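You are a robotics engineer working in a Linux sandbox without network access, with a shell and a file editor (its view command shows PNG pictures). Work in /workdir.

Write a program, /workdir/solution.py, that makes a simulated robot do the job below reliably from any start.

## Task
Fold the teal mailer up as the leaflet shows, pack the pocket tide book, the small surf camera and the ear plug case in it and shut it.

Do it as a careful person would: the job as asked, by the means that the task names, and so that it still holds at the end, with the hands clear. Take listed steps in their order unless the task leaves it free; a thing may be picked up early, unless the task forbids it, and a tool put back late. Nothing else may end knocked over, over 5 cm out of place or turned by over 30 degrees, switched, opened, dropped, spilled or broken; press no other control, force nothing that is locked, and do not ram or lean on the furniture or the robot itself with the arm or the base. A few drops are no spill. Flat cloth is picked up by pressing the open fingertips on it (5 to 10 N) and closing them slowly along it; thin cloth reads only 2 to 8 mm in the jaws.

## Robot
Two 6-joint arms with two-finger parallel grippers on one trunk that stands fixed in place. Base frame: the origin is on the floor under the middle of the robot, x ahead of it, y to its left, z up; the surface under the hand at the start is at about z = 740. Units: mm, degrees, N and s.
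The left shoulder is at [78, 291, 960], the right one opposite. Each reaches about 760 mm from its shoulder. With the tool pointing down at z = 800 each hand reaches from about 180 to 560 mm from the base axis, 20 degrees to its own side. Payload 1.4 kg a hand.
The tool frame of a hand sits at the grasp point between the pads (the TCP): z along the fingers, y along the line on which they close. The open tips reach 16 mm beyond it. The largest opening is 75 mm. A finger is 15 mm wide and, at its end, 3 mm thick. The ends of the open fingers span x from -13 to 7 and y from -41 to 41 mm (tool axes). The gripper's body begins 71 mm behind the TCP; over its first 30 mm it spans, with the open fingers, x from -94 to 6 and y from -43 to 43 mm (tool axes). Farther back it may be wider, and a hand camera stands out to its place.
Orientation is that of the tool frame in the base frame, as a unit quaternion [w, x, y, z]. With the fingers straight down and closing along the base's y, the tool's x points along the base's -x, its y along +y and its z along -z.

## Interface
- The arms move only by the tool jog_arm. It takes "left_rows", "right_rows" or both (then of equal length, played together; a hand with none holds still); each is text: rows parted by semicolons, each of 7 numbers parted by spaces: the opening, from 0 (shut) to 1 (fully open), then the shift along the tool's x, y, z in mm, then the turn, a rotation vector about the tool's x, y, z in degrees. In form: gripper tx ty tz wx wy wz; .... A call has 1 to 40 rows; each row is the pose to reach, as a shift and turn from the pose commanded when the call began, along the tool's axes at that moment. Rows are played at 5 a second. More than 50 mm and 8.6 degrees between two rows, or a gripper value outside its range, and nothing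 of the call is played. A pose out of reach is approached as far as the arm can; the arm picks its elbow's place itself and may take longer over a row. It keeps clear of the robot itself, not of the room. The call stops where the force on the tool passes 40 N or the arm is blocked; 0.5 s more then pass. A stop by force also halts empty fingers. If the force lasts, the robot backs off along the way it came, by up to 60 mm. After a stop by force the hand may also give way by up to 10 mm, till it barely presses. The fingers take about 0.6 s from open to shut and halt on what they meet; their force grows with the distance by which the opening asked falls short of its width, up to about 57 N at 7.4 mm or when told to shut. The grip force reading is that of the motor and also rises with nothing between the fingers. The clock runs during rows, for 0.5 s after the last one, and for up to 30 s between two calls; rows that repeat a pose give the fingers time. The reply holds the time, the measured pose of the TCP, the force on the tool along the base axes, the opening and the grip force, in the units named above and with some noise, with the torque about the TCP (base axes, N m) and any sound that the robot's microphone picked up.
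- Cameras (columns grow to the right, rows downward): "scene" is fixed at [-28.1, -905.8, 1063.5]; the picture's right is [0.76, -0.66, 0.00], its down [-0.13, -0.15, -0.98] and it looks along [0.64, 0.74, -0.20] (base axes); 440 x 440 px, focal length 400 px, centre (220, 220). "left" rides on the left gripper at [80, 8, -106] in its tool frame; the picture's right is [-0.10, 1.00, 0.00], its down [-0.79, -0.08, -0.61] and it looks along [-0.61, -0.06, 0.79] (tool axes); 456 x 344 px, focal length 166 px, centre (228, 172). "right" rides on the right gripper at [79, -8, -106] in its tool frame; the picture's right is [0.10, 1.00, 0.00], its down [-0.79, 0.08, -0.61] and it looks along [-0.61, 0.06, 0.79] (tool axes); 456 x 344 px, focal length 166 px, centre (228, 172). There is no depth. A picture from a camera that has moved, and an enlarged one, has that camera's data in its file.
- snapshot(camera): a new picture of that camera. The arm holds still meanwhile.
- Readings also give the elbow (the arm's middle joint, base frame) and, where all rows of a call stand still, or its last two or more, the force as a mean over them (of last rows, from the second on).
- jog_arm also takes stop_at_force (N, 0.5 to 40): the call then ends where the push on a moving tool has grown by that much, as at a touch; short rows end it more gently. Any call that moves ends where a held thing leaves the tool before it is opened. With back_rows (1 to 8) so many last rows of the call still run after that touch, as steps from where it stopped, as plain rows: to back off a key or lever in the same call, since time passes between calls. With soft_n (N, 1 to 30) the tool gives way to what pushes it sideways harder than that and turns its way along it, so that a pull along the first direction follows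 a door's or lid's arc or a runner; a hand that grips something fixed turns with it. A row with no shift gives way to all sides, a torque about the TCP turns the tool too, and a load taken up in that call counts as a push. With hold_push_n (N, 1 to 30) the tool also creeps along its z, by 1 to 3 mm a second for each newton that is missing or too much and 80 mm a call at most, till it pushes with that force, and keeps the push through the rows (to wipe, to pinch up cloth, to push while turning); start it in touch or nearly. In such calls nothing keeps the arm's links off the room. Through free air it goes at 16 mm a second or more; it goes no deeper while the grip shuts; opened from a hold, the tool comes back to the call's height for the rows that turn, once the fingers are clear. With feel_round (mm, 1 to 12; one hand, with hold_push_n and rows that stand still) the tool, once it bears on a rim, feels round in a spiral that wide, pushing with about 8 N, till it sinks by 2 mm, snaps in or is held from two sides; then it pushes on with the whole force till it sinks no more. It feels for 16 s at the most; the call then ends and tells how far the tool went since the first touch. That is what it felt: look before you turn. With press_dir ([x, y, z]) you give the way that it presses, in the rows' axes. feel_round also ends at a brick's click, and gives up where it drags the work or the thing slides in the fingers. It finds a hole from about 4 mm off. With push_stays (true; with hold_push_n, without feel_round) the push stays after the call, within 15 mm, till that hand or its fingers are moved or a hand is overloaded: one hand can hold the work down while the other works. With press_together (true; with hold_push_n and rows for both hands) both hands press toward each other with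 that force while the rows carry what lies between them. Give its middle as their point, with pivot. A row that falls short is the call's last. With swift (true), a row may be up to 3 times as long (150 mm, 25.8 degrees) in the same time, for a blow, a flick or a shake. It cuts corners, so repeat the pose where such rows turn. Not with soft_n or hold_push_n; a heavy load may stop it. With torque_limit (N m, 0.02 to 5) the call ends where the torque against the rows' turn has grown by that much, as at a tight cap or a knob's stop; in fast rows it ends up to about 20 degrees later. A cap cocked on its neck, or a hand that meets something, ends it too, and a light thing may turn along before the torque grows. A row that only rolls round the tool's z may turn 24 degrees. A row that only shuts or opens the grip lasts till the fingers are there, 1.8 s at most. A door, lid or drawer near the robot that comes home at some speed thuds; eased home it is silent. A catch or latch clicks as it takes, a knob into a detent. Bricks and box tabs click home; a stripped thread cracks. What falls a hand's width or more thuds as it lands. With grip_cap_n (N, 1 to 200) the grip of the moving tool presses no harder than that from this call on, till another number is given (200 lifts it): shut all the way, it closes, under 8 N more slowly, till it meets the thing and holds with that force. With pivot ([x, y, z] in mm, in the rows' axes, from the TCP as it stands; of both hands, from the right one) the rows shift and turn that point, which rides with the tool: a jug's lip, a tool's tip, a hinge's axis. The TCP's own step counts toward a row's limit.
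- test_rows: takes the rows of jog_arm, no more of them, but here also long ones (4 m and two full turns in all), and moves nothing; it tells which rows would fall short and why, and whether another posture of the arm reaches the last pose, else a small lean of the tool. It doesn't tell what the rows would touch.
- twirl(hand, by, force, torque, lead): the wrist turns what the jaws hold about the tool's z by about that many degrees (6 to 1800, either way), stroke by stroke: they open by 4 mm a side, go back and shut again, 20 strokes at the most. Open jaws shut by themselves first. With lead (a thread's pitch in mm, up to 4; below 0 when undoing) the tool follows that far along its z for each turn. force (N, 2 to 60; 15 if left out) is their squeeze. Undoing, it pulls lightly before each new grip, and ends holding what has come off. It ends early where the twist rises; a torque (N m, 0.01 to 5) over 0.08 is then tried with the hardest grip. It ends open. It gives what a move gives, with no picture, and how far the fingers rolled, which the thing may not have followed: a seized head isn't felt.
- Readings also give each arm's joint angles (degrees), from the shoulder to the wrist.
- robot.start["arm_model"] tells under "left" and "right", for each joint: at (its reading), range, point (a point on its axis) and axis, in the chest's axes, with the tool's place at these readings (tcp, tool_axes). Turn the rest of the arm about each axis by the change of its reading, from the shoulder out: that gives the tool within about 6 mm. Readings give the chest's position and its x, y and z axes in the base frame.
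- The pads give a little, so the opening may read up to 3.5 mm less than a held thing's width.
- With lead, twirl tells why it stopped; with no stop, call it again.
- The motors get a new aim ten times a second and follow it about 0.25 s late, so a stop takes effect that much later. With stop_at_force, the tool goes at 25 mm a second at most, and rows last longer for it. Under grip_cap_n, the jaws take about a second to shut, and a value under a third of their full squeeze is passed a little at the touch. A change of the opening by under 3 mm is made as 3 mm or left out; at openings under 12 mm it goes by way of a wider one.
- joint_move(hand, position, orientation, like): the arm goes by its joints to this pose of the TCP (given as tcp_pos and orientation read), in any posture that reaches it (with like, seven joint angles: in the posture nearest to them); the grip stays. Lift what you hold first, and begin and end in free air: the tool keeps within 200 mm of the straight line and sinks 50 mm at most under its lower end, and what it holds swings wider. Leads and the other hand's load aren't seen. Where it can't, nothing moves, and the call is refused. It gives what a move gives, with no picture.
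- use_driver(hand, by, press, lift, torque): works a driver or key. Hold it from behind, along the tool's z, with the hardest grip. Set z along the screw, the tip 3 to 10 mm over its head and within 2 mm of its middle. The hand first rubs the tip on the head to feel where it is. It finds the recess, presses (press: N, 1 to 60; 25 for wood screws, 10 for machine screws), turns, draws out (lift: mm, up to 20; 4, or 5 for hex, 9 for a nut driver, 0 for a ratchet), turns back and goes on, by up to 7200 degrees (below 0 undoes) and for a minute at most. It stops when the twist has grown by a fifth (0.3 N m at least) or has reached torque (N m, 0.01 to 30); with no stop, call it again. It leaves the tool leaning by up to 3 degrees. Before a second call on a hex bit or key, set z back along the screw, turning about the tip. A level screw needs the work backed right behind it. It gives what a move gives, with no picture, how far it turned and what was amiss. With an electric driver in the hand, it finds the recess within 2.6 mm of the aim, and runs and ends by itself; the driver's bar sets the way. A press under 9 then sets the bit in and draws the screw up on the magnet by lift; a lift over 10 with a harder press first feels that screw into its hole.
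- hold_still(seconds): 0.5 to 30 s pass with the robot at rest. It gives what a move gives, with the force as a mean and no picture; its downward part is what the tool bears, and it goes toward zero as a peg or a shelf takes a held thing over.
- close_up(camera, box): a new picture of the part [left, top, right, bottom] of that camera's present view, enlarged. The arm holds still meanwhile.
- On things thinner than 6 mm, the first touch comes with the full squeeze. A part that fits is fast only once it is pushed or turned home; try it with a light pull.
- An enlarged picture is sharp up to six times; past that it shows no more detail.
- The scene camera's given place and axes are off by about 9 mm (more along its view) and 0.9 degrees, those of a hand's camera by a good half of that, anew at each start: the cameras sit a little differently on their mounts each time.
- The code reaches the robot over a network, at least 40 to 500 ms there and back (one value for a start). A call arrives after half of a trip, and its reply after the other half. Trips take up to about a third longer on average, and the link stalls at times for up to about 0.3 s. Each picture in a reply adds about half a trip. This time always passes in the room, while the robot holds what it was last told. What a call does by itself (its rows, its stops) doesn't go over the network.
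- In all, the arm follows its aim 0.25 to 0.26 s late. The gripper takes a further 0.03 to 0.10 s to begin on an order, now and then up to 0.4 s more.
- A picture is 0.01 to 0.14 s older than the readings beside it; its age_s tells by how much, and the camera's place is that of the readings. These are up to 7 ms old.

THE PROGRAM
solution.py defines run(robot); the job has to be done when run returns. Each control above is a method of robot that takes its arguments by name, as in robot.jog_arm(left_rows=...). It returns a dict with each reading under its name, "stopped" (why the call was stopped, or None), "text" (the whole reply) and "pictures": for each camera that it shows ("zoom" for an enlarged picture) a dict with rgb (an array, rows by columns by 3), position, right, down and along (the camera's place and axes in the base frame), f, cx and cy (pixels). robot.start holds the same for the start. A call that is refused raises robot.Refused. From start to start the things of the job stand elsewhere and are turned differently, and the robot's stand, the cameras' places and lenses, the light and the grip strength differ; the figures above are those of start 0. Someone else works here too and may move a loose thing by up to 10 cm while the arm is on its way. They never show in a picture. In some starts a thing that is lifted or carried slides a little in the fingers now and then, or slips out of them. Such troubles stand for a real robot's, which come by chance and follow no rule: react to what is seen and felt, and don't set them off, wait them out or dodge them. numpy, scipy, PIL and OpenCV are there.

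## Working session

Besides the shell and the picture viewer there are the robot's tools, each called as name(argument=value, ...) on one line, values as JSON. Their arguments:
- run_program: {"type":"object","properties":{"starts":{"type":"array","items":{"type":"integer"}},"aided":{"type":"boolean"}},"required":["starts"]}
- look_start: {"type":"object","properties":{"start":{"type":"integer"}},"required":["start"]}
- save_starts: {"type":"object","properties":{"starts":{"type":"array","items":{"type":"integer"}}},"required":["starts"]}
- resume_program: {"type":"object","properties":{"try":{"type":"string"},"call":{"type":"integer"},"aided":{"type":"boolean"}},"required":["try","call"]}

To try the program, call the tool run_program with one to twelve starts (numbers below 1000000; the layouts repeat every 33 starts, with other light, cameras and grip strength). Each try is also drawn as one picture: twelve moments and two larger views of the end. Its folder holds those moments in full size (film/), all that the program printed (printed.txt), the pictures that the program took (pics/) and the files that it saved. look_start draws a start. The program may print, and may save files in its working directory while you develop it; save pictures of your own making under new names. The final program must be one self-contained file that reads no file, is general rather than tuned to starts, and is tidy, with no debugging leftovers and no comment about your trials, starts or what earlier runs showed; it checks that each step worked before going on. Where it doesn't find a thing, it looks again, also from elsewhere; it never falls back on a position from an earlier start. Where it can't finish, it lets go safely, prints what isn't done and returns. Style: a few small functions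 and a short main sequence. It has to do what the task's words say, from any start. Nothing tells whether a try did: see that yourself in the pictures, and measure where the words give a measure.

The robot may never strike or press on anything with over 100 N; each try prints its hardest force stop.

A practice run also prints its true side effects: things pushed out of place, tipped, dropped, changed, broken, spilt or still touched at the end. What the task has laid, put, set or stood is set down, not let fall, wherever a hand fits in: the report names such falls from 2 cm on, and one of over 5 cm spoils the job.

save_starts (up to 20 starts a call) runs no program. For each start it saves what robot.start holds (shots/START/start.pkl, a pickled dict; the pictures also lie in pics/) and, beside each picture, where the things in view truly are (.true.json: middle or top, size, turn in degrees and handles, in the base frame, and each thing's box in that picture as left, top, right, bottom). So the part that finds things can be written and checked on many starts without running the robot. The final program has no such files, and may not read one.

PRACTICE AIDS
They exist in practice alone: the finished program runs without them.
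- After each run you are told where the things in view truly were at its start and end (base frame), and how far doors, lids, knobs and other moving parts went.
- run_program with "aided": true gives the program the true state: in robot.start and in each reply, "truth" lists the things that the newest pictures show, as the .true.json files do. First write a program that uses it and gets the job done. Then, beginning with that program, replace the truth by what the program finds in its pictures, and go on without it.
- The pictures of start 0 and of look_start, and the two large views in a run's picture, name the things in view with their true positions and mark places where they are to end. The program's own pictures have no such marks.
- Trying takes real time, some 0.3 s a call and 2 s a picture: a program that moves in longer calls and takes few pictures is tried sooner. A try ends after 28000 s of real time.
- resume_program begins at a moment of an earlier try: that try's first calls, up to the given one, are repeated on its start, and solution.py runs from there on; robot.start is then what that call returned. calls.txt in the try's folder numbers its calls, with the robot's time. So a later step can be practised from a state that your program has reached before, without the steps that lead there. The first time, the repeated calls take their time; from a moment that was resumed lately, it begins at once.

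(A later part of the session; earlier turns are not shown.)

```bash
cd /workdir/dev; cat fold.py
```

```text
# ---------------------------------------------------------------- folding

class Station:
    """A frame under the middle of the mailer's floor, with its axes about those of the robot."""

    def __init__(self, mailer):
        self.frame = mailer.frame @ pose(turn(-90 * round(mailer["yaw"] / 90) * Z))

    def hand(self, arm, at, lean=0, pitch=0, roll=0, yaw=0):
        return self.frame @ pose(turn(yaw * Z) @ slanted(arm.side, lean, pitch, roll), at)

    def way(self, direction):
        return self.frame[:3, :3] @ direction

    def shifted(self, by):
        other = copy.copy(self)
        other.frame = self.frame @ pose(p=by)
        return other


def raised(T, height):
    return pose(p=height * Z) @ T


def ray(side, angle):
    """The direction of a flap that lay out to this side and is folded up by the angle."""
    return vec(0, side * np.cos(np.radians(angle)), np.sin(np.radians(angle)))


def press(arm, T, force, opening=0):
    """Come down on the board or the table, gently, and push on it."""
    arm.move((raised(T, 10), opening), rest=0)
    play({arm: arm.plan([(T, opening, -2 * Z)], 18) + arm.plan([(T, opening, force * Z), (T, opening, force)], 40)})
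    note('  touch', arm.name, force[2], '%.1f' % (apply(arm.at, [(x, y * (opening / 2 + 2), 0) for x in (-5, 4.5) for y in (1, -1)])[:, 2].min() - TABLE))


def touch(arm, T, force, opening=0, above=60):
    arm.jump(raised(T, above))
    press(arm, T, force, opening)


def lift(arm, height=70):
    arm.move(raised(arm.aim, 10), raised(arm.aim, height), speed=100, rest=0)


def get_under(arm, station, x, edge, opening=30):
    """Push the outer finger against a flat flap's edge, and twist its corner in under it."""
    arm.bearing, push = vec(0, arm.side * opening / 2, 0), station.way(-7.5 * arm.side * Y)

    def pad(y, z, lean=12, pitch=-4, yaw=-6):
        return station.hand(arm, (x, arm.side * y, z), lean, pitch, 0, arm.side * yaw) @ pose(p=-arm.bearing)

    touch(arm, pad(edge + 9, 1), -5 * Z, opening, 40)
    felt = apply(arm.at, arm.bearing)[2] - TABLE
    arm.move((pad(edge, felt - 4), opening, push - 3 * Z), speed=30)
    arm.move(*[(pad(edge, felt - 2, *slant), opening, push + 2 * Z) for slant in ((), (22, 27, 0), (45, 28, 15))], speed=55)
    arm.move((pad(edge - 15, felt + 6, 48, 10, 5), opening, Z), speed=60)


def sweep(arm, station, x, crease, path, opening=0, lean=50, speed=80):
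    """Take the outer finger's end along (angle, radius, force) about a crease."""
    arm.bearing = vec(0, arm.side * opening / 2, 0)
    arm.move(*[(station.hand(arm, (x, arm.side * crease, BOARD / 2) + radius * ray(arm.side, angle), lean) @ pose(p=-arm.bearing),
                opening, station.way(force * ray(arm.side, angle + 90))) for angle, radius, force in path], speed=speed)


def backed(T, distance):
    return T @ pose(p=-distance * Z)


def hold_floor(arm, station, force=14):
    """Press on the floor between the standing walls."""
    T = station.hand(arm, (-10, arm.side * 12, 4), 16, 25)
    arm.jump(station.hand(arm, (-70, arm.side * 190, 150), 22, 25))
    arm.move((raised(T, 100), 0), (raised(T, 40), 0), speed=160, rest=0)
    press(arm, T, -force * Z)


def break_front(arm, holder, station):
    """Hold the front wall down and lift the rest of the blank, so that the wall then stands off the table."""
    touch(holder, station.hand(holder, (0, -72, 4), 58), vec(0, 1, -15))
    get_under(arm, station, 0, 279)
    sweep(arm, station, 0, -54, [(a, 313, 1) for a in range(8, 57, 4)], 30, speed=100)
    arm.wait(2)
    sweep(arm, station, 0, -54, [(a, 313, 0) for a in (48, 40, 32, 24)], 30, speed=100)
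    lift(holder)
    sweep(arm, station, 0, -54, [(16, 313, 0), (8, 315, 0), (4, 322, 0), (4, 360, 0)], 30)
    lift(arm)
    park(holder)


def fold_back(arm, holder, station, angle):
    """Raise the lid and with it the back wall, and bend that far enough past square that it stays up."""
    touch(holder, station.hand(holder, (0, -25, 4), 58), vec(0, 1, -15))
    if angle < 12:
        get_under(arm, station, 0, 279)
        sweep(arm, station, 0, 54, [(a, 205, 1.5) for a in range(10, 51, 5)], 30)
        sweep(arm, station, 0, 54, [(35, 207, 0), (20, 210, 0), (12, 250, 0)], 30)
    else:
        arm.jump(station.hand(arm, (0, 310, 90), 50))
    sweep(arm, station, 0, 54, [(12, 250, 0), (12, 250, 0), (10, 200, 0)])
    sweep(arm, station, 0, 54, [(a, 200, 1.5) for a in range(20, 81, 10)] + [(80, 150, 2), (80, 100, 3), (85, 55, 4)]
          + [(a, 52, 5) for a in range(95, 166, 10)])
    arm.wait(10)
    sweep(arm, station, 0, 54, [(a, 52, 0) for a in (150, 120, 90, 60)] + [(45, 150, 0)])
    lift(holder)
    park(arm)


def fold_front(arm, holder, station, depth):
    """Raise the front wall in the same way, while the other hand reaches over the lid to hold the floor."""
    over = [station.hand(holder, (-110, 170, 255), 0, 25), station.hand(holder, (-110, -10, 255), 0, 25),
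            station.hand(holder, (-90, -10, 120), 0, 22), station.hand(holder, (-45, 9, 64), 0, 22)]
    holder.jump(over[0])
    holder.move((over[1], 0), *over[2:], speed=160)
    press(holder, station.hand(holder, (-45, 15, 4), 3, 22), vec(0, -2.5, -13))
    arm.jump(station.hand(arm, (30, -170, 70), 50))
    sweep(arm, station, 30, 54, [(6, 100, 0), (5, 80, 0)])
    sweep(arm, station, 30, 54, [(7, 60, 0), (12, 52, 1)], speed=30)
    sweep(arm, station, 30, 54, [(a, 50, 4) for a in range(20, 101, 10)])
    sweep(arm, station, 30, 54, [(a, a / 5 + 30, 5) for a in (110, 120, 130, 140)], 0, 60, 35)
    down = station.way(vec(0, 2, -6))
    arm.move((arm.aim, 0, down))        # from here on the push itself holds the mailer down
    holder.move(raised(holder.aim, 10), *over[:1:-1], speed=80)
    arm.move((pose(p=station.way(vec(0, 7, -depth))) @ arm.aim, 0, down), speed=20)
    arm.wait(10)
    sweep(arm, station, 30, 54, [(a, 56, 0) for a in (140, 120, 90, 60)] + [(45, 120, 0)], 0, 60)
    park(arm)
    holder.move(*over[1::-1], speed=160)


def set_mailer(arm, mailer, goal):
    """Take the front wall between the jaws, set it upright and bring the mailer to the goal."""
    held = pose(turn((90 - 90 * arm.side) * Z) @ slanted(arm.side, 0, 10), (-25 * arm.side, -55, 38))
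    grip = mailer.frame @ held
    arm.jump(raised(grip, 215) @ pose(turn(-12 * Y)))
    arm.move((raised(grip, 60), 50), speed=160, rest=0)
    arm.move((grip, 50), speed=80)
    arm.move((grip, 0), rest=3)
    arm.move(*[between(mailer.frame, goal, share) @ held for share in np.linspace(0, 1, 10)], rest=3)
    arm.move((arm.at, 30), rest=2)
    arm.move(raised(arm.aim, 70), pose(slanted(arm.side, 20, 20), apply(goal, (-150 * arm.side, -90, 170))), rest=0)


def fold_ear(arm, station, end, peak):
    """Push an ear of the front (end -1) or back (end 1) wall in, far enough past square that it stays."""
    def at(angle, force):
        c, s = np.cos(np.radians(angle)), np.sin(np.radians(angle))
        along, push = vec(-end * s, arm.side * c, 0), vec(-end * c, -arm.side * s, 0)
        late = np.clip((angle - 95) / 60, 0, 1)
        slant = (60 - 10 * late, 10, 0, 45 * late * arm.side) if end > 0 else (60, np.clip(angle / 6, 0, 14))
        return station.hand(arm, vec(end * 54, arm.side * 87.4, np.interp(angle, (0, 90, 150), (21, 30, 24))) + 36 * along - 5 * push, *slant), 0, station.way(force * push)

    arm.bearing = np.zeros(3)
    start = station.hand(arm, (end * 54 + (42 if end > 0 else -30), arm.side * 128, 24), 60)
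    arm.jump(raised(backed(start, 70), 30))
    arm.move((backed(start, 50), 0), start, rest=0)
    arm.move(*[at(angle, 1.5) for angle in range(-10, 91, 20)], speed=80)
    arm.move(*[at(angle, 2) for angle in np.linspace(100, peak, 6)], speed=80)
    arm.wait(8)
    arm.move(*[at(angle, 0) for angle in (140, 115, 90, 65)], backed(at(65, 0)[0], 60), speed=110, rest=0)


def release_floor(arm, station):
    lift(arm, 100)
    arm.move(station.hand(arm, (-70, arm.side * 190, 150), 22, 25), speed=200, rest=0)


def erect(arm, station, end):
    """Push the front (end -1) or back (end 1) wall upright from outside."""
    def at(x):
        return station.hand(arm, (end * x, arm.side * 76, 45), 63, -6 if end > 0 else 18)

    start = at(115 if end > 0 else 88)
    arm.jump(raised(backed(start, 90), 20))
    arm.move((backed(start, 70), 0), start, rest=0)
    arm.move((at(56), 0, station.way(-1.5 * end * X)), speed=50, rest=15)
    arm.move(start, backed(start, 90), rest=0)


def raise_side(arm, station):
    """Fold an outer side wall up against the ears."""
    get_under(arm, station, 0, 222.5)
    sweep(arm, station, 0, 90.7, [(a, 118, 1.5) for a in range(15, 91, 5)], 30, 54)
    sweep(arm, station, 0, 90.7, [(a, 120, 0) for a in (70, 50, 35)] + [(25, 130, 0), (20, 175, 0)], 30, 54, 120)


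def roll_wall(arm, station):
    """Push a raised side wall upright and fold its inner half over till it points into the box."""
    side = arm.side

    def pushing(centre, radius, angle, force, lean, pitch=25, opening=0, x=-8):
        at = vec(x, side * centre[0], centre[1]) + radius * ray(side, angle)
        T = station.hand(arm, at, lean, pitch) @ pose(p=side * opening / 2 * Y)
        return T, opening, station.way(force * ray(side, angle + 90))

    arm.bearing = np.zeros(3)
    arm.jump(pushing((90.7, 1.4), 190, 25, 0, 50, 10)[0])
    arm.move(pushing((90.7, 1.4), 170, 18, 0, 50, 8), pushing((90.7, 1.4), 110, 20, 0, 50, 8), rest=0)
    arm.move(*[pushing((90.7, 1.4), 110, a, 1.5, 50, min(a / 2.5, 25)) for a in range(30, 91, 10)], speed=80)
    arm.bearing = vec(0, side * 15, 0)
    arm.move(*[pushing((90.7, 64.5), 46, a, 2.5, 50 - (a - 90) / 3, 25 + (a - 90) / 3, min(a - 80, 66), -8 + 0.6 * (a - 90))
               for a in range(100, 151, 10)], speed=60)
    arm.move(*[pushing((88, 66), 44, a, 3, 22, 45, 66, 28) for a in range(160, 181, 10)], speed=60)


def lock_wall(arm, station):
    """Close the jaws round a side wall, and press on its top with the palm till the tabs click into the floor."""
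    def jaws(inner, opening, z, force, lean=0):
        T = station.hand(arm, (30, arm.side * inner, z), lean, 45) @ pose(p=arm.side * opening / 2 * Y)
        return T, opening, -force * Z

    arm.move(jaws(44, 62, 60, 3, 10), jaws(45, 54, 52, 3), speed=40)
    arm.move(jaws(47, 50, 40, 3), jaws(54, 42, 32, 3), speed=30)
    arm.move(jaws(63, 32, 28, 2), jaws(72, 21, 26, 1), speed=20)
    arm.bearing, clicks = vec(4, 0, -80), arm.clicks
    arm.move(jaws(87.4, 0, 23, 0), speed=20, rest=5, grip_cap_n=200)
    station = station.shifted(0.7 * station.way(Y) @ (arm.at - arm.aim)[:3, 3] * Y)
    for tries in range(5):
        arm.move(jaws(75, 18, 24, 1), speed=20, rest=3, grip_cap_n=200)
        for end in ((-1, 1), (1, -1))[tries % 2] if tries > 1 else ():      # an ear is in the way where its wall leans out
            erect(arm.other, station.shifted(8 * X), end)
        arm.move(jaws(87.4, 0, 22, 0), speed=20, rest=5, grip_cap_n=200)
        arm.move(jaws(87.4, 0, 22, 0), rest=2, grip_cap_n=7)
        arm.move(jaws(87.4, 0, 15, 8), jaws(87.4, 0, 14, 23), speed=18, rest=4, may_stop=True)
        arm.move(jaws(87.4, 0, 16, 2), speed=40)
        if arm.clicks >= clicks + (2 if tries < 2 else 1):
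            arm.move((arm.at, 30), rest=3, grip_cap_n=200)
            arm.bearing = np.zeros(3)
            lift(arm, 80)
            return True
```

```bash
cd /workdir/dev; cat lid.py survey.py slide.py
```

```text
# ---------------------------------------------------------------- the lid

HINGE = vec(54.8, 0, 64.4)      # of the lid, in a station's frame


def forward_by(angle):
    """The direction of a flap that stood upright and is folded toward the front by the angle."""
    return turn(-angle * Y) @ Z


def hold_wall(arm, station, force=12):
    """Grip the side wall near its front end and press the mailer down by it."""
    T = station.hand(arm, (-28, arm.side * 87.4, 39), 0, 53)
    arm.jump(raised(T, 70))
    arm.move((raised(T, 45), 34), rest=0)
    arm.move((T, 34), (T, 0), speed=60, rest=3)
    arm.move((T, 0, -force * Z), speed=30)


def release_wall(arm):
    arm.move(raised(arm.aim, 0), speed=40, rest=0)
    arm.move((arm.aim, 34), rest=2)
    lift(arm)


def fold_tuck(arm, station, peak):
    """Take the tuck flap from the side and turn it as far as the wrist rolls; the outer finger then bends it on."""
    def at(angle, opening=0, gap=0, force=0 * Z, out=0):
        crease = station.frame @ pose(turn(-angle * Y), HINGE + 104.7 * Z)
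        behind = turn(max(angle - 106, 0) * Y)
        place = vec(0, arm.side * (52 + out), 42 + max(angle - 106, 0) / 8) - gap / 2 * behind @ X
        return crease @ pose(behind @ slanted(arm.side, 91, 0, 90), place), opening + gap, station.way(force)

    arm.jump(at(0, out=130)[0])
    arm.move(at(0, 40, out=110), at(0, 40), rest=0)
    arm.move(at(0), rest=3)
    arm.move(*[at(angle, force=1.5 * X) for angle in np.linspace(10, 106, 9)], speed=100)
    arm.follow(*[at(angle, 0, 22, 3 * forward_by(205)) for angle in np.linspace(110, peak, 4)], limit=2)
    arm.wait(8)
    arm.move(at(125, 0, 22), at(106, 0, 22), at(90, 30), at(78, 36), at(78, 36, out=110), speed=100, rest=0)


def fold_wing(arm, station, peak):
    def at(angle, force):
        c, s = np.cos(np.radians(angle)), np.sin(np.radians(angle))
        along, push = vec(-s, arm.side * c, 0), vec(-c, -arm.side * s, 0)
        late = np.clip((angle - 85) / 60, 0, 1)
        slant = (62 - 4 * late, 4 + 6 * late, 0, 45 * late * arm.side)
        root = vec(HINGE[0] - 1.5 * force * c, arm.side * 79.6, 106)
        return station.hand(arm, root + 40 * along - 5 * push, *slant), 0, station.way(force * push)

    start = station.hand(arm, (HINGE[0] + 30, arm.side * 120, 106), 62, 4)
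    arm.jump(raised(backed(start, 70), 10))
    arm.move((backed(start, 50), 0), start, at(-5, 0), rest=0)
    arm.follow(*[at(angle, 2.5) for angle in np.linspace(10, peak, 8)], speed=80)
    arm.wait(8)
    arm.move(*[at(angle, 0) for angle in (140, 115, 90, 65)], backed(at(65, 0)[0], 60), speed=110, rest=0)


def press_lid(arm, station, *way):
    """Take the fingers' ends along (angle of the lid, push) on the lid's outer face."""
    arm.move(*[(station.hand(arm, HINGE + 78 * forward_by(lid) + 2 * forward_by(lid - 90) + 45 * arm.side * Y, 50), 0,
                station.way(push * forward_by(lid + 90))) for lid, push in way], speed=45)


def shut_lid(arm, station, lid, tuck):
    """Pinch lid and tuck flap together and lead the flap in behind the front wall; the other hand presses the lid home."""
    def pinching(lid, tuck, pitch, clear, force):
        front = HINGE + 104.7 * forward_by(lid) + 43 * forward_by(lid + tuck) + 2 * forward_by(lid + tuck - 90) + 15 * arm.side * Y
        out, across = forward_by(lid - 90), forward_by(pitch - 90)
        opening = min((clear + 1.5 - (front - HINGE) @ out) / (across @ out), 72)
        return station.frame @ pose(turn(-pitch * Y) @ slanted(arm.side, 20, 0, 90), front + opening / 2 * across), opening, station.way(force)

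    arm.other.jump(station.hand(arm.other, (30, -150 * arm.side, 190), 50), 0.5)
    if lid < 60:
        first, opening, _ = pinching(lid, min(tuck, 88) - 15, max(lid - 35, 8), 20, 0 * Z)
        arm.jump(raised(first, 30))
        arm.move((raised(first, 25), opening), first, rest=0)
        lid = min(lid, 40)
        arm.move(*[pinching(lid, angle, max(lid - behind, pitch), clear, force * forward_by(192)) for angle, behind, pitch, clear, force in (
            (85, 35, 4, 10, 0.5), (98, 28, 0, 4, 1.5), (110, 22, -4, 1, 2), (116, 17, -8, 0, 2))], speed=50)
        for angle in np.linspace(lid + 10, 65, 5):
            arm.move(pinching(angle, 116, angle - 15, 0, 2.7 * forward_by(angle + 90) - (3 - angle / 30) * forward_by(angle)), speed=50)
    press_lid(arm.other, station, (30, 0), (45, 0), (60, 3), (70, 4), (77, 4))
    if lid < 60:
        arm.move((backed(arm.at, 6), arm.opening + 8), speed=40, rest=2)
        press_lid(arm.other, station, (80, 5))
        arm.move(backed(arm.aim, 70), speed=60, rest=0)
    press_lid(arm.other, station, (91, 5), (91, 9))
    arm.wait(4)
    lift(arm.other)
def slanted(side, lean, pitch=0, roll=0):
    """Fingers down, leaning in from the arm's own side, tipped forward by pitch and rolled."""
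    return turn(-side * lean * X) @ turn(-pitch * Y) @ turn(-side * roll * Z) @ FLIP


def park(arm):
    T = pose(slanted(arm.side, 0, 5), (270, 380 * arm.side, 975))
    if np.abs(arm.aim - T).max() > 0.1:
        arm.jump(T, 0.5)


def overview(arm):
    """Three pictures that show all of the table on the arm's side."""
    views = []
    for pitch, x, z in ((-12, 290, 920), (20, 440, 1000)):
        arm.jump(pose(slanted(arm.side, 0, pitch), (x, 310 * arm.side, z)))
        views.append(look(arm))
    park(arm)
    arm.wait(0.7)
    return views + [look(arm)]


def viewpoint(arm, mailer, height=0):
    """A pose from which the camera looks down on the mailer, at a point this high above its floor."""
    R = turn(-35 * arm.side * Z) @ slanted(arm.side, 0, 14 + height / 7)
    x, y = np.clip((mailer["x"], mailer["y"]), (300, -150), (560, 300))
    return pose(R, (x - 55, y + 37 * arm.side, TABLE + 268))


def side_point(arm, mailer):
    """A pose from which the camera looks at the mailer from the side, low over the table."""
    return pose(turn(24 * arm.side * Z) @ slanted(arm.side, 70, 0, 90), (mailer["x"] - 5, mailer["y"] + 190 * arm.side, TABLE + 130))


def calibration_views(arm, mailer):
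    """Look at the flat blank from many postures."""
    middle = np.clip(apply(mailer.frame, (0, 60, 0)), (360, -40, 0), (470, 120, 999))
    poses = [pose(slanted(arm.side, lean, pitch, roll), middle + vec(*shift) * (1, arm.side, 1)) for lean, pitch, roll, shift in (
        (0, 0, 0, (-90, 60, 180)), (25, 20, 0, (-40, 0, 130)), (0, 25, 50, (-20, 70, 150)), (15, 0, 100, (0, 40, 140)),
        (50, 0, 85, (20, 20, 130)), (40, -10, 40, (-40, 60, 110)), (65, 15, 0, (-50, 90, 100)), (35, 0, -25, (-70, 10, 130)))]
    views, zooms = [], []
    arm.move((arm.aim, 75), rest=3)
    for T in poses + [viewpoint(arm, Mailer(*middle[:2], 0))]:
        arm.jump(T)
        zooms.append(arm.robot.close_up(camera=arm.name, box=[150, 102, 306, 220])["pictures"]["zoom"])
        views.append(look(arm))
    park(arm)
    sight_fingers(arm, zooms)
    return views


def wood_colour(views):
    """The colour of the bare table."""
    rgb = np.stack([table_map(views, lambda rgb: rgb[..., channel], TABLE, 8)[35:60, 20:160] for channel in range(3)], -1)
    return np.median(rgb[tealness(rgb) < -0.03], 0)


def is_wood(rgb, wood):
    red, green, blue = np.moveaxis(rgb / wood, -1, 0)
    return (red > 0.68) & (np.abs(green - red) < 0.2) & (blue < red + 0.35)


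def table_edge(views, wood):
    """How far ahead the table begins."""
    bare = table_map(views, lambda rgb: np.where(tealness(rgb) > 0.08, 0, is_wood(rgb, wood) - 0.5), TABLE, 4)[:75]
    return 104 + 4 * np.cumsum(bare[:, 110:290].sum(1)).argmin()


def survey(arms):
    """Find the flat blank and the table's edge, and calibrate both arms."""
    for arm in arms:
        arm.stated = arm.lens = inv(arm.sensed) @ camera_pose(arm.robot.start["pictures"][arm.name])
        park(arm)
    wide = [view for arm in arms for view in overview(arm)]
    mailer = find_blank(wide)
    if mailer is None:
        raise Trouble("the mailer is not in sight")
    views = [view for arm in arms for view in calibration_views(arm, mailer)]
    for _ in range(2):
        placed = [view for view in views if place_camera(view, mailer)]
        mailer = calibrate(arms, placed, mailer)
        for view in views + wide:
            view.at = view.arm.camera(view.q)
    if min(sum(view.arm is arm for view in placed) for arm in arms) < 6:
        raise Trouble("the mailer did not show clearly")
    return mailer, wide
# ---------------------------------------------------------------- sliding the flat blank

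# pairs of opposite inner corners, each with its way out, and the sense of turning that the pair drives best
NOTCHES = [((136, -56), (1, -1), (-136, 56), (-1, 1), 1), ((136, 56), (1, 1), (-136, -56), (-1, -1), -1),
           ((78, 218), (1, 0.4), (-136, -56), (-1, -1), -1), ((-78, 218), (-1, 0.4), (136, -56), (1, -1), 1)]


def upright(arm, point):
    """The most upright pose in which the fingers' ends reach a point, if possible with a well bent elbow, or None."""
    away = np.degrees(np.arctan2(point[1] - 300 * arm.side, point[0] - 60))
    for elbow, pitch in [(55, pitch) for pitch in sorted(range(-20, 31, 2), key=abs)] + [(45, 32), (45, 36), (36, 40)]:
        T = pose(turn(0.7 * away * Z) @ slanted(arm.side, 0, pitch), point)
        if arm.reaches(T, elbow) and arm.reaches(raised(T, 45)):
            return T


def squeezing(arms, place, corners, edge, gap=5):
    """Both hands' poses in two opposite corners of the blank, if they can be there."""
    poses = [upright(arm, apply(on_table(*place), (*(corner + gap * vec(*out)), 1.5))) for arm, (corner, out) in zip(arms, corners)]
    if poses[0] is None or poses[1] is None or min(T[0, 3] for T in poses) < edge + 15:
        return None
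    apart = poses[0][:3, 3] - poses[1][:3, 3]
    return poses if apart[1] > 0.3 * abs(apart[0]) else None


def room(place):
    """How far the flat blank stays from the robot's axis."""
    return np.linalg.norm(apply(on_table(*place), RIM)[:, :2], axis=1).min()


def stroke(arms, start, goal, edge):
    """The pair of corners and the blank's places with which it gets nearest to the goal in one go."""
    best = (0, None, None)
    change = vec(goal[0] - start[0], goal[1] - start[1], wrap(goal[2] - start[2]))
    for a, a_out, b, b_out, sense in NOTCHES:
        most = 180 if sense * change[2] > 0 else 50
        for corners in (((a, a_out), (b, b_out)), ((b, b_out), (a, a_out))):
            if squeezing(arms, start, corners, edge, 13) is None:
                continue
            places = [start]
            for part in (change * (1, 1, 0), np.clip(change[2], -most, most) * Z):
                count = int(np.linalg.norm(part * (1, 1, 2.5)) / 12) + 1
                for _ in range(count):
                    place = places[-1] + part / count
                    if squeezing(arms, place, corners, edge) is None or room(place) < min(room(start), 112):
                        break
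                    places.append(place)
            gain = np.linalg.norm((places[-1] - start) * (1, 1, 2.5))
            if gain > best[0] + 10:
                best = (gain, corners, places)
    return best[1:]


def slide(arms, corners, places, edge):
    """Cage the blank between two fingertips in its corners and take it along."""
    for arm, T in zip(arms, squeezing(arms, places[0], corners, edge, 13)):
        touch(arm, T, -3 * Z, above=45)
    rows = {arm: [] for arm in arms}
    for index, place in enumerate(places[:1] + places[1:]):
        poses = squeezing(arms, place, corners, edge)
        for arm, T, other in zip(arms, poses, poses[::-1]):
            drag = 2 * unit(T[:3, 3] - arm.aim[:3, 3] + 1e-3 * X) * (1, 1, 0)
            rows[arm] += arm.plan([(T, 0, drag + unit(other[:3, 3] - T[:3, 3]) - 3 * Z)], 55 if index else 30)
        count = max(len(part) for part in rows.values())
        rows = {arm: part + part[-1:] * (count - len(part)) for arm, part in rows.items()}
    play(rows, rest=2)
    away = squeezing(arms, places[-1], corners, edge - 20, 13) or poses
    play({arm: arm.plan([raised(T, 3)], 40) + arm.plan([raised(T, 45)], 100) for arm, T in zip(arms, away)})
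```

```bash
cd /workdir/dev; cat model.py vis.py
```

```text
# ---------------------------------------------------------------- the mailer

BOARD = 2.8


def box(x0, x1, y0, y1):
    return [(x0, y0), (x1, y0), (x1, y1), (x0, y1)]


def panels():
    """Each panel's parent, a point on its crease, the way it extends from there, and its outline.

    The mailer's frame lies under the middle of its floor: x to its right, y toward the lid."""
    tuck = [(75, 221.7), (75, 258), (72, 269), (65, 276), (55, 279)]
    table = {"floor": (None, (0, 0), X, box(-90.7, 90.7, -54, 54)),
             "front": ("floor", (0, -54), -Y, box(-87.4, 87.4, -117, -54)),
             "back": ("floor", (0, 54), Y, box(-87.4, 87.4, 54, 117)),
             "lid": ("back", (0, 117), Y, box(-80.5, 80.5, 117, 221.7)),
             "tuck": ("lid", (0, 221.7), Y, tuck + [(-x, y) for x, y in tuck[::-1]])}
    ear = vec((87.4, 57.5), (133, 57.5), (136, 60), (136, 100), (111, 113.5), (87.4, 115))
    wing = vec((80, 118), (92, 121), (105, 130), (118, 144), (131, 163), (131, 196), (80, 213))
    inner = vec((160.5, -51), (222.5, -49), (222.5, 49), (160.5, 51))
    for s in (1, -1):
        for name, parent, crease, shape in (("front ear", "front", 87.4, ear * (1, -1)), ("back ear", "back", 87.4, ear),
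                                            ("wing", "lid", 79.6, wing), ("outer", "floor", 90.7, box(90.7, 153.8, -56, 56)),
                                            ("top", ("outer", s), 153.8, box(153.8, 160.5, -52, 52)),
                                            ("inner", ("top", s), 160.5, inner)):
            table[name, s] = (parent, (s * crease, 0), s * X, np.asarray(shape) * (s, 1))
    return {name: (parent, vec(*at, BOARD / 2), way, np.c_[shape, np.full(len(shape), BOARD / 2)])
            for name, (parent, at, way, shape) in table.items()}


PANELS = panels()
CREASES = [name for name in PANELS if name != "floor"]


class Mailer:
    """Where the mailer lies and how far each crease is folded."""

    def __init__(self, x, y, yaw):
        self.state = {"x": x, "y": y, "yaw": yaw, **{name: 0.0 for name in CREASES}}

    def __getitem__(self, name):
        return self.state[name]

    def but(self, changes):
        other = Mailer(0, 0, 0)
        other.state = {**self.state, **changes}
        return other

    @property
    def frame(self):
        return on_table(self["x"], self["y"], self["yaw"])

    def poses(self):
        """For each panel, the pose that takes its points on the flat blank to where they are now."""
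        poses = {"floor": self.frame}
        for name in CREASES:
            parent, at, way, _ = PANELS[name]
            R = turn(self[name] * vec(way[1], -way[0], 0))
            poses[name] = poses[parent] @ pose(R, at - R @ at)
        return poses

    def shapes(self):
        return {name: apply(T, PANELS[name][3]) for name, T in self.poses().items()}


def rim_points(step=6):
    """Points along the edges of all panels: their panel, place, and the way out of the panel."""
    owners, points, outs = [], [], []
    for index, (_, _, _, shape) in enumerate(PANELS.values()):
        for a, b in zip(shape, np.roll(shape, -1, 0)):
            count, out = int(np.linalg.norm(b - a) / step), unit(np.cross(b - a, Z))
            for k in range(count):
                owners.append(index)
                points.append(a + (b - a) * (k + 0.5) / count)
                outs.append(out * np.sign(out @ (a - shape.mean(0))))
    return np.array(owners), np.array(points), np.array(outs)


RIM_OWNER, RIM, RIM_OUT = rim_points()


def rim(mailer, points=RIM):
    """Where these points, one for each of the rim's, are on the folded mailer."""
    T = np.array(list(mailer.poses().values()))[RIM_OWNER]
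    return np.einsum("nij,...nj->...ni", T[:, :3, :3], points) + T[:, :3, 3]


# ---------------------------------------------------------------- seeing

WHOLE, UPPER = (0, 0, 456, 344), (114, 0, 342, 172)     # parts of a hand camera's view; the upper is free of the hand


def camera_pose(picture):
    return pose(np.array([picture["right"], picture["down"], picture["along"]]).T, picture["position"])


class View:
    """A picture and the place from which it was taken."""

    def __init__(self, picture, at):
        self.rgb = np.array(picture["rgb"], np.float32)
        self.f, self.centre, self.at = picture["f"], vec(picture["cx"], picture["cy"]) - 0.5, at

    def pixels(self, points, at=None):
        local = apply(inv(self.at if at is None else at), points)
        return self.centre + self.f * local[..., :2] / np.maximum(local[..., 2:], 1e-3)

    def colours(self, pixels):
        """Colours at a 2-D array of pixels; NaN outside of the picture and on the hand."""
        pixels = np.clip(pixels, -9, 9999).astype(np.float32)
        return cv2.remap(self.rgb, pixels[..., 0], pixels[..., 1], cv2.INTER_LINEAR, borderValue=(np.nan,) * 3)

    def on_plane(self, pixel, z):
        ray = self.at[:3, :3] @ vec(*(pixel - self.centre) / self.f, 1)
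        return self.at[:3, 3] + ray * (z - self.at[2, 3]) / ray[2]


def look(arm, part=WHOLE):
    """What a hand's camera sees, with the hand itself blanked out."""
    if part == WHOLE:
        reply = arm.robot.snapshot(camera=arm.name)
    else:
        reply = arm.robot.close_up(camera=arm.name, box=list(part))
    picture = reply["pictures"][arm.name if part == WHOLE else "zoom"]
    q = inverse(arm.side, camera_pose(picture) @ inv(arm.stated))
    view = View(picture, arm.camera(q))
    view.arm, view.q = arm, q
    finger = vec((8, -3, 3), (-6, -3, 3), (8, 6, 3), (-6, 6, 3), (10, -3, -78), (-95, -3, -78), (10, 28, -78), (10, 20, -50))
    palm = [(x, y, -75) for x, y in ((12, -64), (12, 64), (-400, -300), (-400, 300))]
    for shape in (palm, *[(finger + Y * arm.width / 2) * (1, side, 1) for side in (1, -1)]):
        cv2.fillConvexPoly(view.rgb, cv2.convexHull(view.pixels(shape, arm.lens).astype(np.int32)), (np.nan,) * 3)
    return view if keep(view, reply) else view


def tealness(rgb):
    return (rgb[..., 1] - rgb[..., 0]) / (rgb[..., 1] + rgb[..., 0] + 20)


def sight_fingers(arm, zooms):
    """Set the camera's place on the hand by where the ends of the open fingers show in enlarged pictures."""
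    view = View(zooms[0], arm.stated)
    light = cv2.GaussianBlur(np.max([np.asarray(zoom["rgb"], np.float32).max(2) for zoom in zooms], 0), (0, 0), 1)
    labels = cv2.connectedComponents((light < 0.6 * np.percentile(light, 5) + 0.4 * np.median(light)).astype(np.uint8))[1]
    ends, found = vec((4.5, -38.4, 0), (4.5, 38.4, 0)), []
    for half in np.array_split(labels[-1], 2):
        rows, columns = np.nonzero(labels == np.bincount(half[half > 0], minlength=1).argmax())
        found.append((columns[rows <= rows.min() + 1].mean(), rows.min()))
    fit = least_squares(lambda shift: (view.pixels(ends + shift) - found).ravel(), np.zeros(3))
    note("sight", fit.x, fit.fun)
    if np.linalg.norm(fit.x) > 26 or np.abs(fit.fun).max() > 5:
        raise Trouble(f"the {arm.name} camera does not show its fingers")
    arm.lens = pose(p=-fit.x) @ arm.stated


def depth(eye, points, mailer):
    """How far behind each point the line of sight through it first meets the mailer."""
    first = np.full(len(points), np.inf)
    for name, T in mailer.poses().items():
        shape, start, ends = PANELS[name][3], apply(inv(T), eye), apply(inv(T), points)
        share = (BOARD / 2 * (1 + np.sign(start[2])) - start[2]) / (ends[:, 2] - start[2] + 1e-9)
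        at = start[:2] + share[:, None] * (ends[:, :2] - start[:2])
        sides = np.roll(shape, -1, 0)[:, :2] - shape[:, :2]
        cross = sides[:, 0] * (at[:, None, 1] - shape[:, 1]) - sides[:, 1] * (at[:, None, 0] - shape[:, 0])
        first = np.where((share > 0) & (np.all(cross >= 0, 1) | np.all(cross <= 0, 1)), np.minimum(first, share), first)
    return (first - 1) * np.linalg.norm(points - eye, axis=1)


def trace(view, mailer, span):
    """Match the panels' edges to borders of teal at most span pixels off.

    For each rim point: its place on the face in view, the border's pixel and normal, and the evidence (-1 to 1)."""
    eye = view.at[:3, 3]
    points, above = rim(mailer, np.array([RIM, RIM + Z]))
    face = RIM + np.sign(np.sum((above - points) * (eye - points), 1))[:, None] * Z * BOARD / 2
    pixels, along, within = view.pixels(rim(mailer, np.array([face, face + np.cross(RIM_OUT, Z), face - 4 * RIM_OUT])))
    normals = (along - pixels)[:, ::-1] * (1, -1)
    normals *= np.sign(np.sum(normals * (pixels - within), 1))[:, None] / (np.linalg.norm(normals, axis=1, keepdims=True) + 1e-9)
    width = max(int(span * 0.7), 4)
    steps = np.arange(-2 * span - width, 2 * span + width) / 2 + 0.25
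    colours = view.colours(pixels[:, None] + steps[:, None] * normals[:, None])
    before, beyond = depth(eye, np.concatenate(rim(mailer, np.array([face - RIM_OUT, face + 5 * RIM_OUT]))), mailer).reshape(2, -1)
    seen = ~np.isnan(colours).any((1, 2)) & (before > -3) & (beyond > 8)
    means = np.lib.stride_tricks.sliding_window_view(np.nan_to_num(colours), width, 1).mean(-1)
    inner, outer = means[:, :-width], means[:, width:]
    offsets = np.arange(-2 * span, 2 * span + 1) / 2
    drop = np.clip((tealness(inner) - tealness(outer) - 0.08) / 0.1, 0, 1) * (tealness(inner) > 0.08)
    step = np.maximum((inner - outer) @ vec(-1, 1, 0), 0) * drop
    best = (step * (1 - 0.7 * (offsets / span) ** 2)).argmax(1)
    peak = np.maximum(step - 0.7 * step[np.arange(len(best)), best, None], 0) * (np.abs(offsets - offsets[best, None]) <= width / 2)
    offset = peak @ offsets / (peak.sum(1) + 1e-9)
    evidence = drop[np.arange(len(best)), best] * (1 - (offset / span) ** 2) - (tealness(inner).max(1) < 0.08)
    return face, pixels + offset[:, None] * normals, normals, evidence * seen


def misses(view, mailer, traced, at):
    """By how many pixels the edges miss the borders that they were matched to."""
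    face, found, normals, evidence = traced
    return np.sum((view.pixels(rim(mailer, face), at) - found) * normals, 1)[evidence > 0.2]


def place_camera(view, mailer):
    """Find where the camera truly is by the mailer's edges; tell whether they then fit well."""
    for span in (24, 14, 8, 5, 3):
        traced = trace(view, mailer, span)
        if np.sum(traced[3] > 0.2) < 60:
            return False
        fit = least_squares(lambda x: misses(view, mailer, traced, view.at @ small(x)), np.zeros(6), loss="cauchy", f_scale=span / 6)
        view.at = view.at @ small(fit.x)
    return np.mean(np.abs(fit.fun) < 1) > 0.55 and np.sum(traced[3] < -0.5) < 0.15 * len(fit.fun)


def refine(views, mailer, creases, spans):
    """Fit the mailer's place and these creases to the nearest borders, letting each camera shift a little."""
    names, told = ["x", "y", "yaw", *creases], [view.at for view in views]
    start = np.r_[[mailer[name] for name in names], np.zeros(6 * len(views))]
    spread, x = np.r_[[15] * len(names), [2, 2, 2, 0.3, 0.3, 0.3] * len(views)], 0 * start

    def settle(x):
        for view, at, by in zip(views, told, x[len(names):].reshape(-1, 6)):
            view.at = at @ small(by)
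        return mailer.but(dict(zip(names, start + x)))

    def misfit(x):
        moved = settle(x)
        miss = np.concatenate([misses(view, moved, traced, view.at) for view, traced in zip(views, traces)])
        return np.r_[x / spread, np.arctan(miss / 2) * 0.6]

    for span in spans:
        traces = [trace(view, settle(x), span) for view in views]
        x = least_squares(misfit, x, x_scale=spread, max_nfev=10).x
    return settle(x)


def agreement(views, mailer, span=5):
    return sum(trace(view, mailer, span)[3].sum() for view in views)


def cover(views, mailer):
    """By how many pixels the teal outweighs the rest within the mailer's silhouette."""
    shapes, total = mailer.shapes().values(), 0
    for view in views:
        mask = np.zeros(view.teal.shape, np.uint8)
        for shape in shapes:
            cv2.fillConvexPoly(mask, (np.clip(view.pixels(shape), -3000, 3000) * 8).astype(np.int32), 1, shift=4)
        total += 4 * view.teal[mask > 0].sum()
    return total


def climb(views, mailer, names, steps):
    """Change these of the mailer's measures, by ever smaller steps, while its silhouette fits better."""
    best = cover(views, mailer)
    for step in steps:
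        before = -np.inf
        while best > before + 50:
            before = best
            for name in names:
                for change in vec(step, -step) * (1 if name in ("x", "y") else 0.5):
                    moved = mailer.but({name: mailer[name] + change})
                    score = cover(views, moved)
                    if score > best + 15:
                        best, mailer = score, moved
                        break
    return mailer


def scan(views, mailer, name):
    """The angle of a crease, over its whole range, that fits best."""
    trials = [mailer.but({name: angle}) for angle in range(-20, 130 if "ear" in name[0] or name[0] == "wing" else 101, 3)]
    return max(trials, key=lambda m: cover(views, m) / 40 + agreement(views, m) - abs(m[name] - mailer[name]) / 50)


def fit_mailer(views, before, expected):
    """The mailer's place and the angles of the creases that were to change to the expected ones."""
    place, creases = ["x", "y", "yaw"], list(expected)
    for view in views:
        view.teal = np.nan_to_num(np.clip((tealness(view.rgb[::2, ::2]) - 0.06) / 0.06, -1, 1))
    fits = []
    for start in (before.but(expected), before)[:1 + bool(creases)]:
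        mailer = climb(views, start, place, (32, 16, 8))
        for name in creases:
            mailer = max((mailer.but({name: angle}) for angle in (mailer[name], *range(0, 91, 15))), key=lambda m: cover(views, m) // 500)
        fits.append(climb(views, mailer, place + creases, (8, 4, 2)))
    mailer = max(fits, key=lambda m: cover(views, m) + 300 * (m is fits[0]))
    own = [climb([view], mailer, place[:2], (4, 2, 1)) for view in views]
    mailer = mailer.but({name: np.mean([each[name] for each in own]) for name in place[:2]})
    for view, each in zip(views, own):
        view.at = mailer.frame @ inv(each.frame) @ view.at
    mailer = refine(views, mailer, [], (6,))
    for name in creases:
        mailer = scan(views, mailer, name)
    return refine(views, mailer, creases, (6, 4))


def table_map(views, feature, z, step):
    """Mean of a colour feature over the views, on a grid at height z: rows along x from 100, columns along y from -700."""
    grid = np.stack(np.meshgrid(np.arange(100, 850, step), np.arange(-700, 900, step), [z], indexing="ij"), -1)[:, :, 0]
    colours = np.array([view.colours(view.pixels(grid)) for view in views])
    seen = ~np.isnan(colours[..., 0])
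    return (np.sum(feature(np.nan_to_num(colours)) * seen, 0) / (seen.sum(0) + 0.1)).astype(np.float32)


def find_blank(views, step=5):
    """The flat blank's place: where its shape best covers what is teal."""
    teal = table_map(views, lambda rgb: np.clip((tealness(rgb) - 0.06) / 0.08, -1, 1), TABLE + BOARD, step)
    teal, best = np.pad(teal, 64), (-np.inf,)
    for yaw in range(-180, 180, 4):
        stencil = np.zeros((129, 129), np.uint8)
        for shape in Mailer(0, 0, yaw).shapes().values():
            cv2.fillConvexPoly(stencil, np.round(shape[:, 1::-1] / step + 64).astype(np.int32), 1)
        stencil = 2.0 * stencil - cv2.dilate(stencil, np.ones((9, 9)))
        _, score, _, (column, row) = cv2.minMaxLoc(cv2.matchTemplate(teal, stencil.astype(np.float32), cv2.TM_CCORR))
        best = max(best, (score / np.abs(stencil).sum(), 100 + row * step, column * step - 700, yaw))
    return Mailer(*best[1:]) if best[0] > 0.25 else None


def calibrate(arms, views, mailer):
    """Fit both arms' errors and the blank's place to views whose cameras were placed by the blank."""
    spread = vec(*[3] * 6, 3, 3, 3, 0.7, 0.7, 0.7, 0.5, 0.5, 0.5, 3, 3, 4)

    def misfit(x):
        blank, both = on_table(*x[:3]) @ inv(mailer.frame), x[3:].reshape(2, -1)
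        rest = list(both / spread)
        for view in views:
            errors = both[arms.index(view.arm)]
            miss = inv(blank @ view.at @ inv(pose(turn(errors[12:15])) @ view.arm.lens)) @ view.arm.true_pose(view.q, errors)
            rest += [miss[:3, 3] / 1.2, turn_of(miss[:3, :3]) / 0.4]
        return np.concatenate(rest)

    fit = least_squares(misfit, np.r_[mailer["x"], mailer["y"], mailer["yaw"], arms[0].errors, arms[1].errors], loss="soft_l1", f_scale=1.5)
    for arm, errors in zip(arms, fit.x[3:].reshape(2, -1)):
        arm.errors = errors
        arm.aim = arm.at
    note("calibration", len(views), fit.x[3:21], fit.x[21:], fit.fun[36:].reshape(-1, 6).std(0) * [1.2, 1.2, 1.2, .4, .4, .4])
    return Mailer(*fit.x[:3])
```

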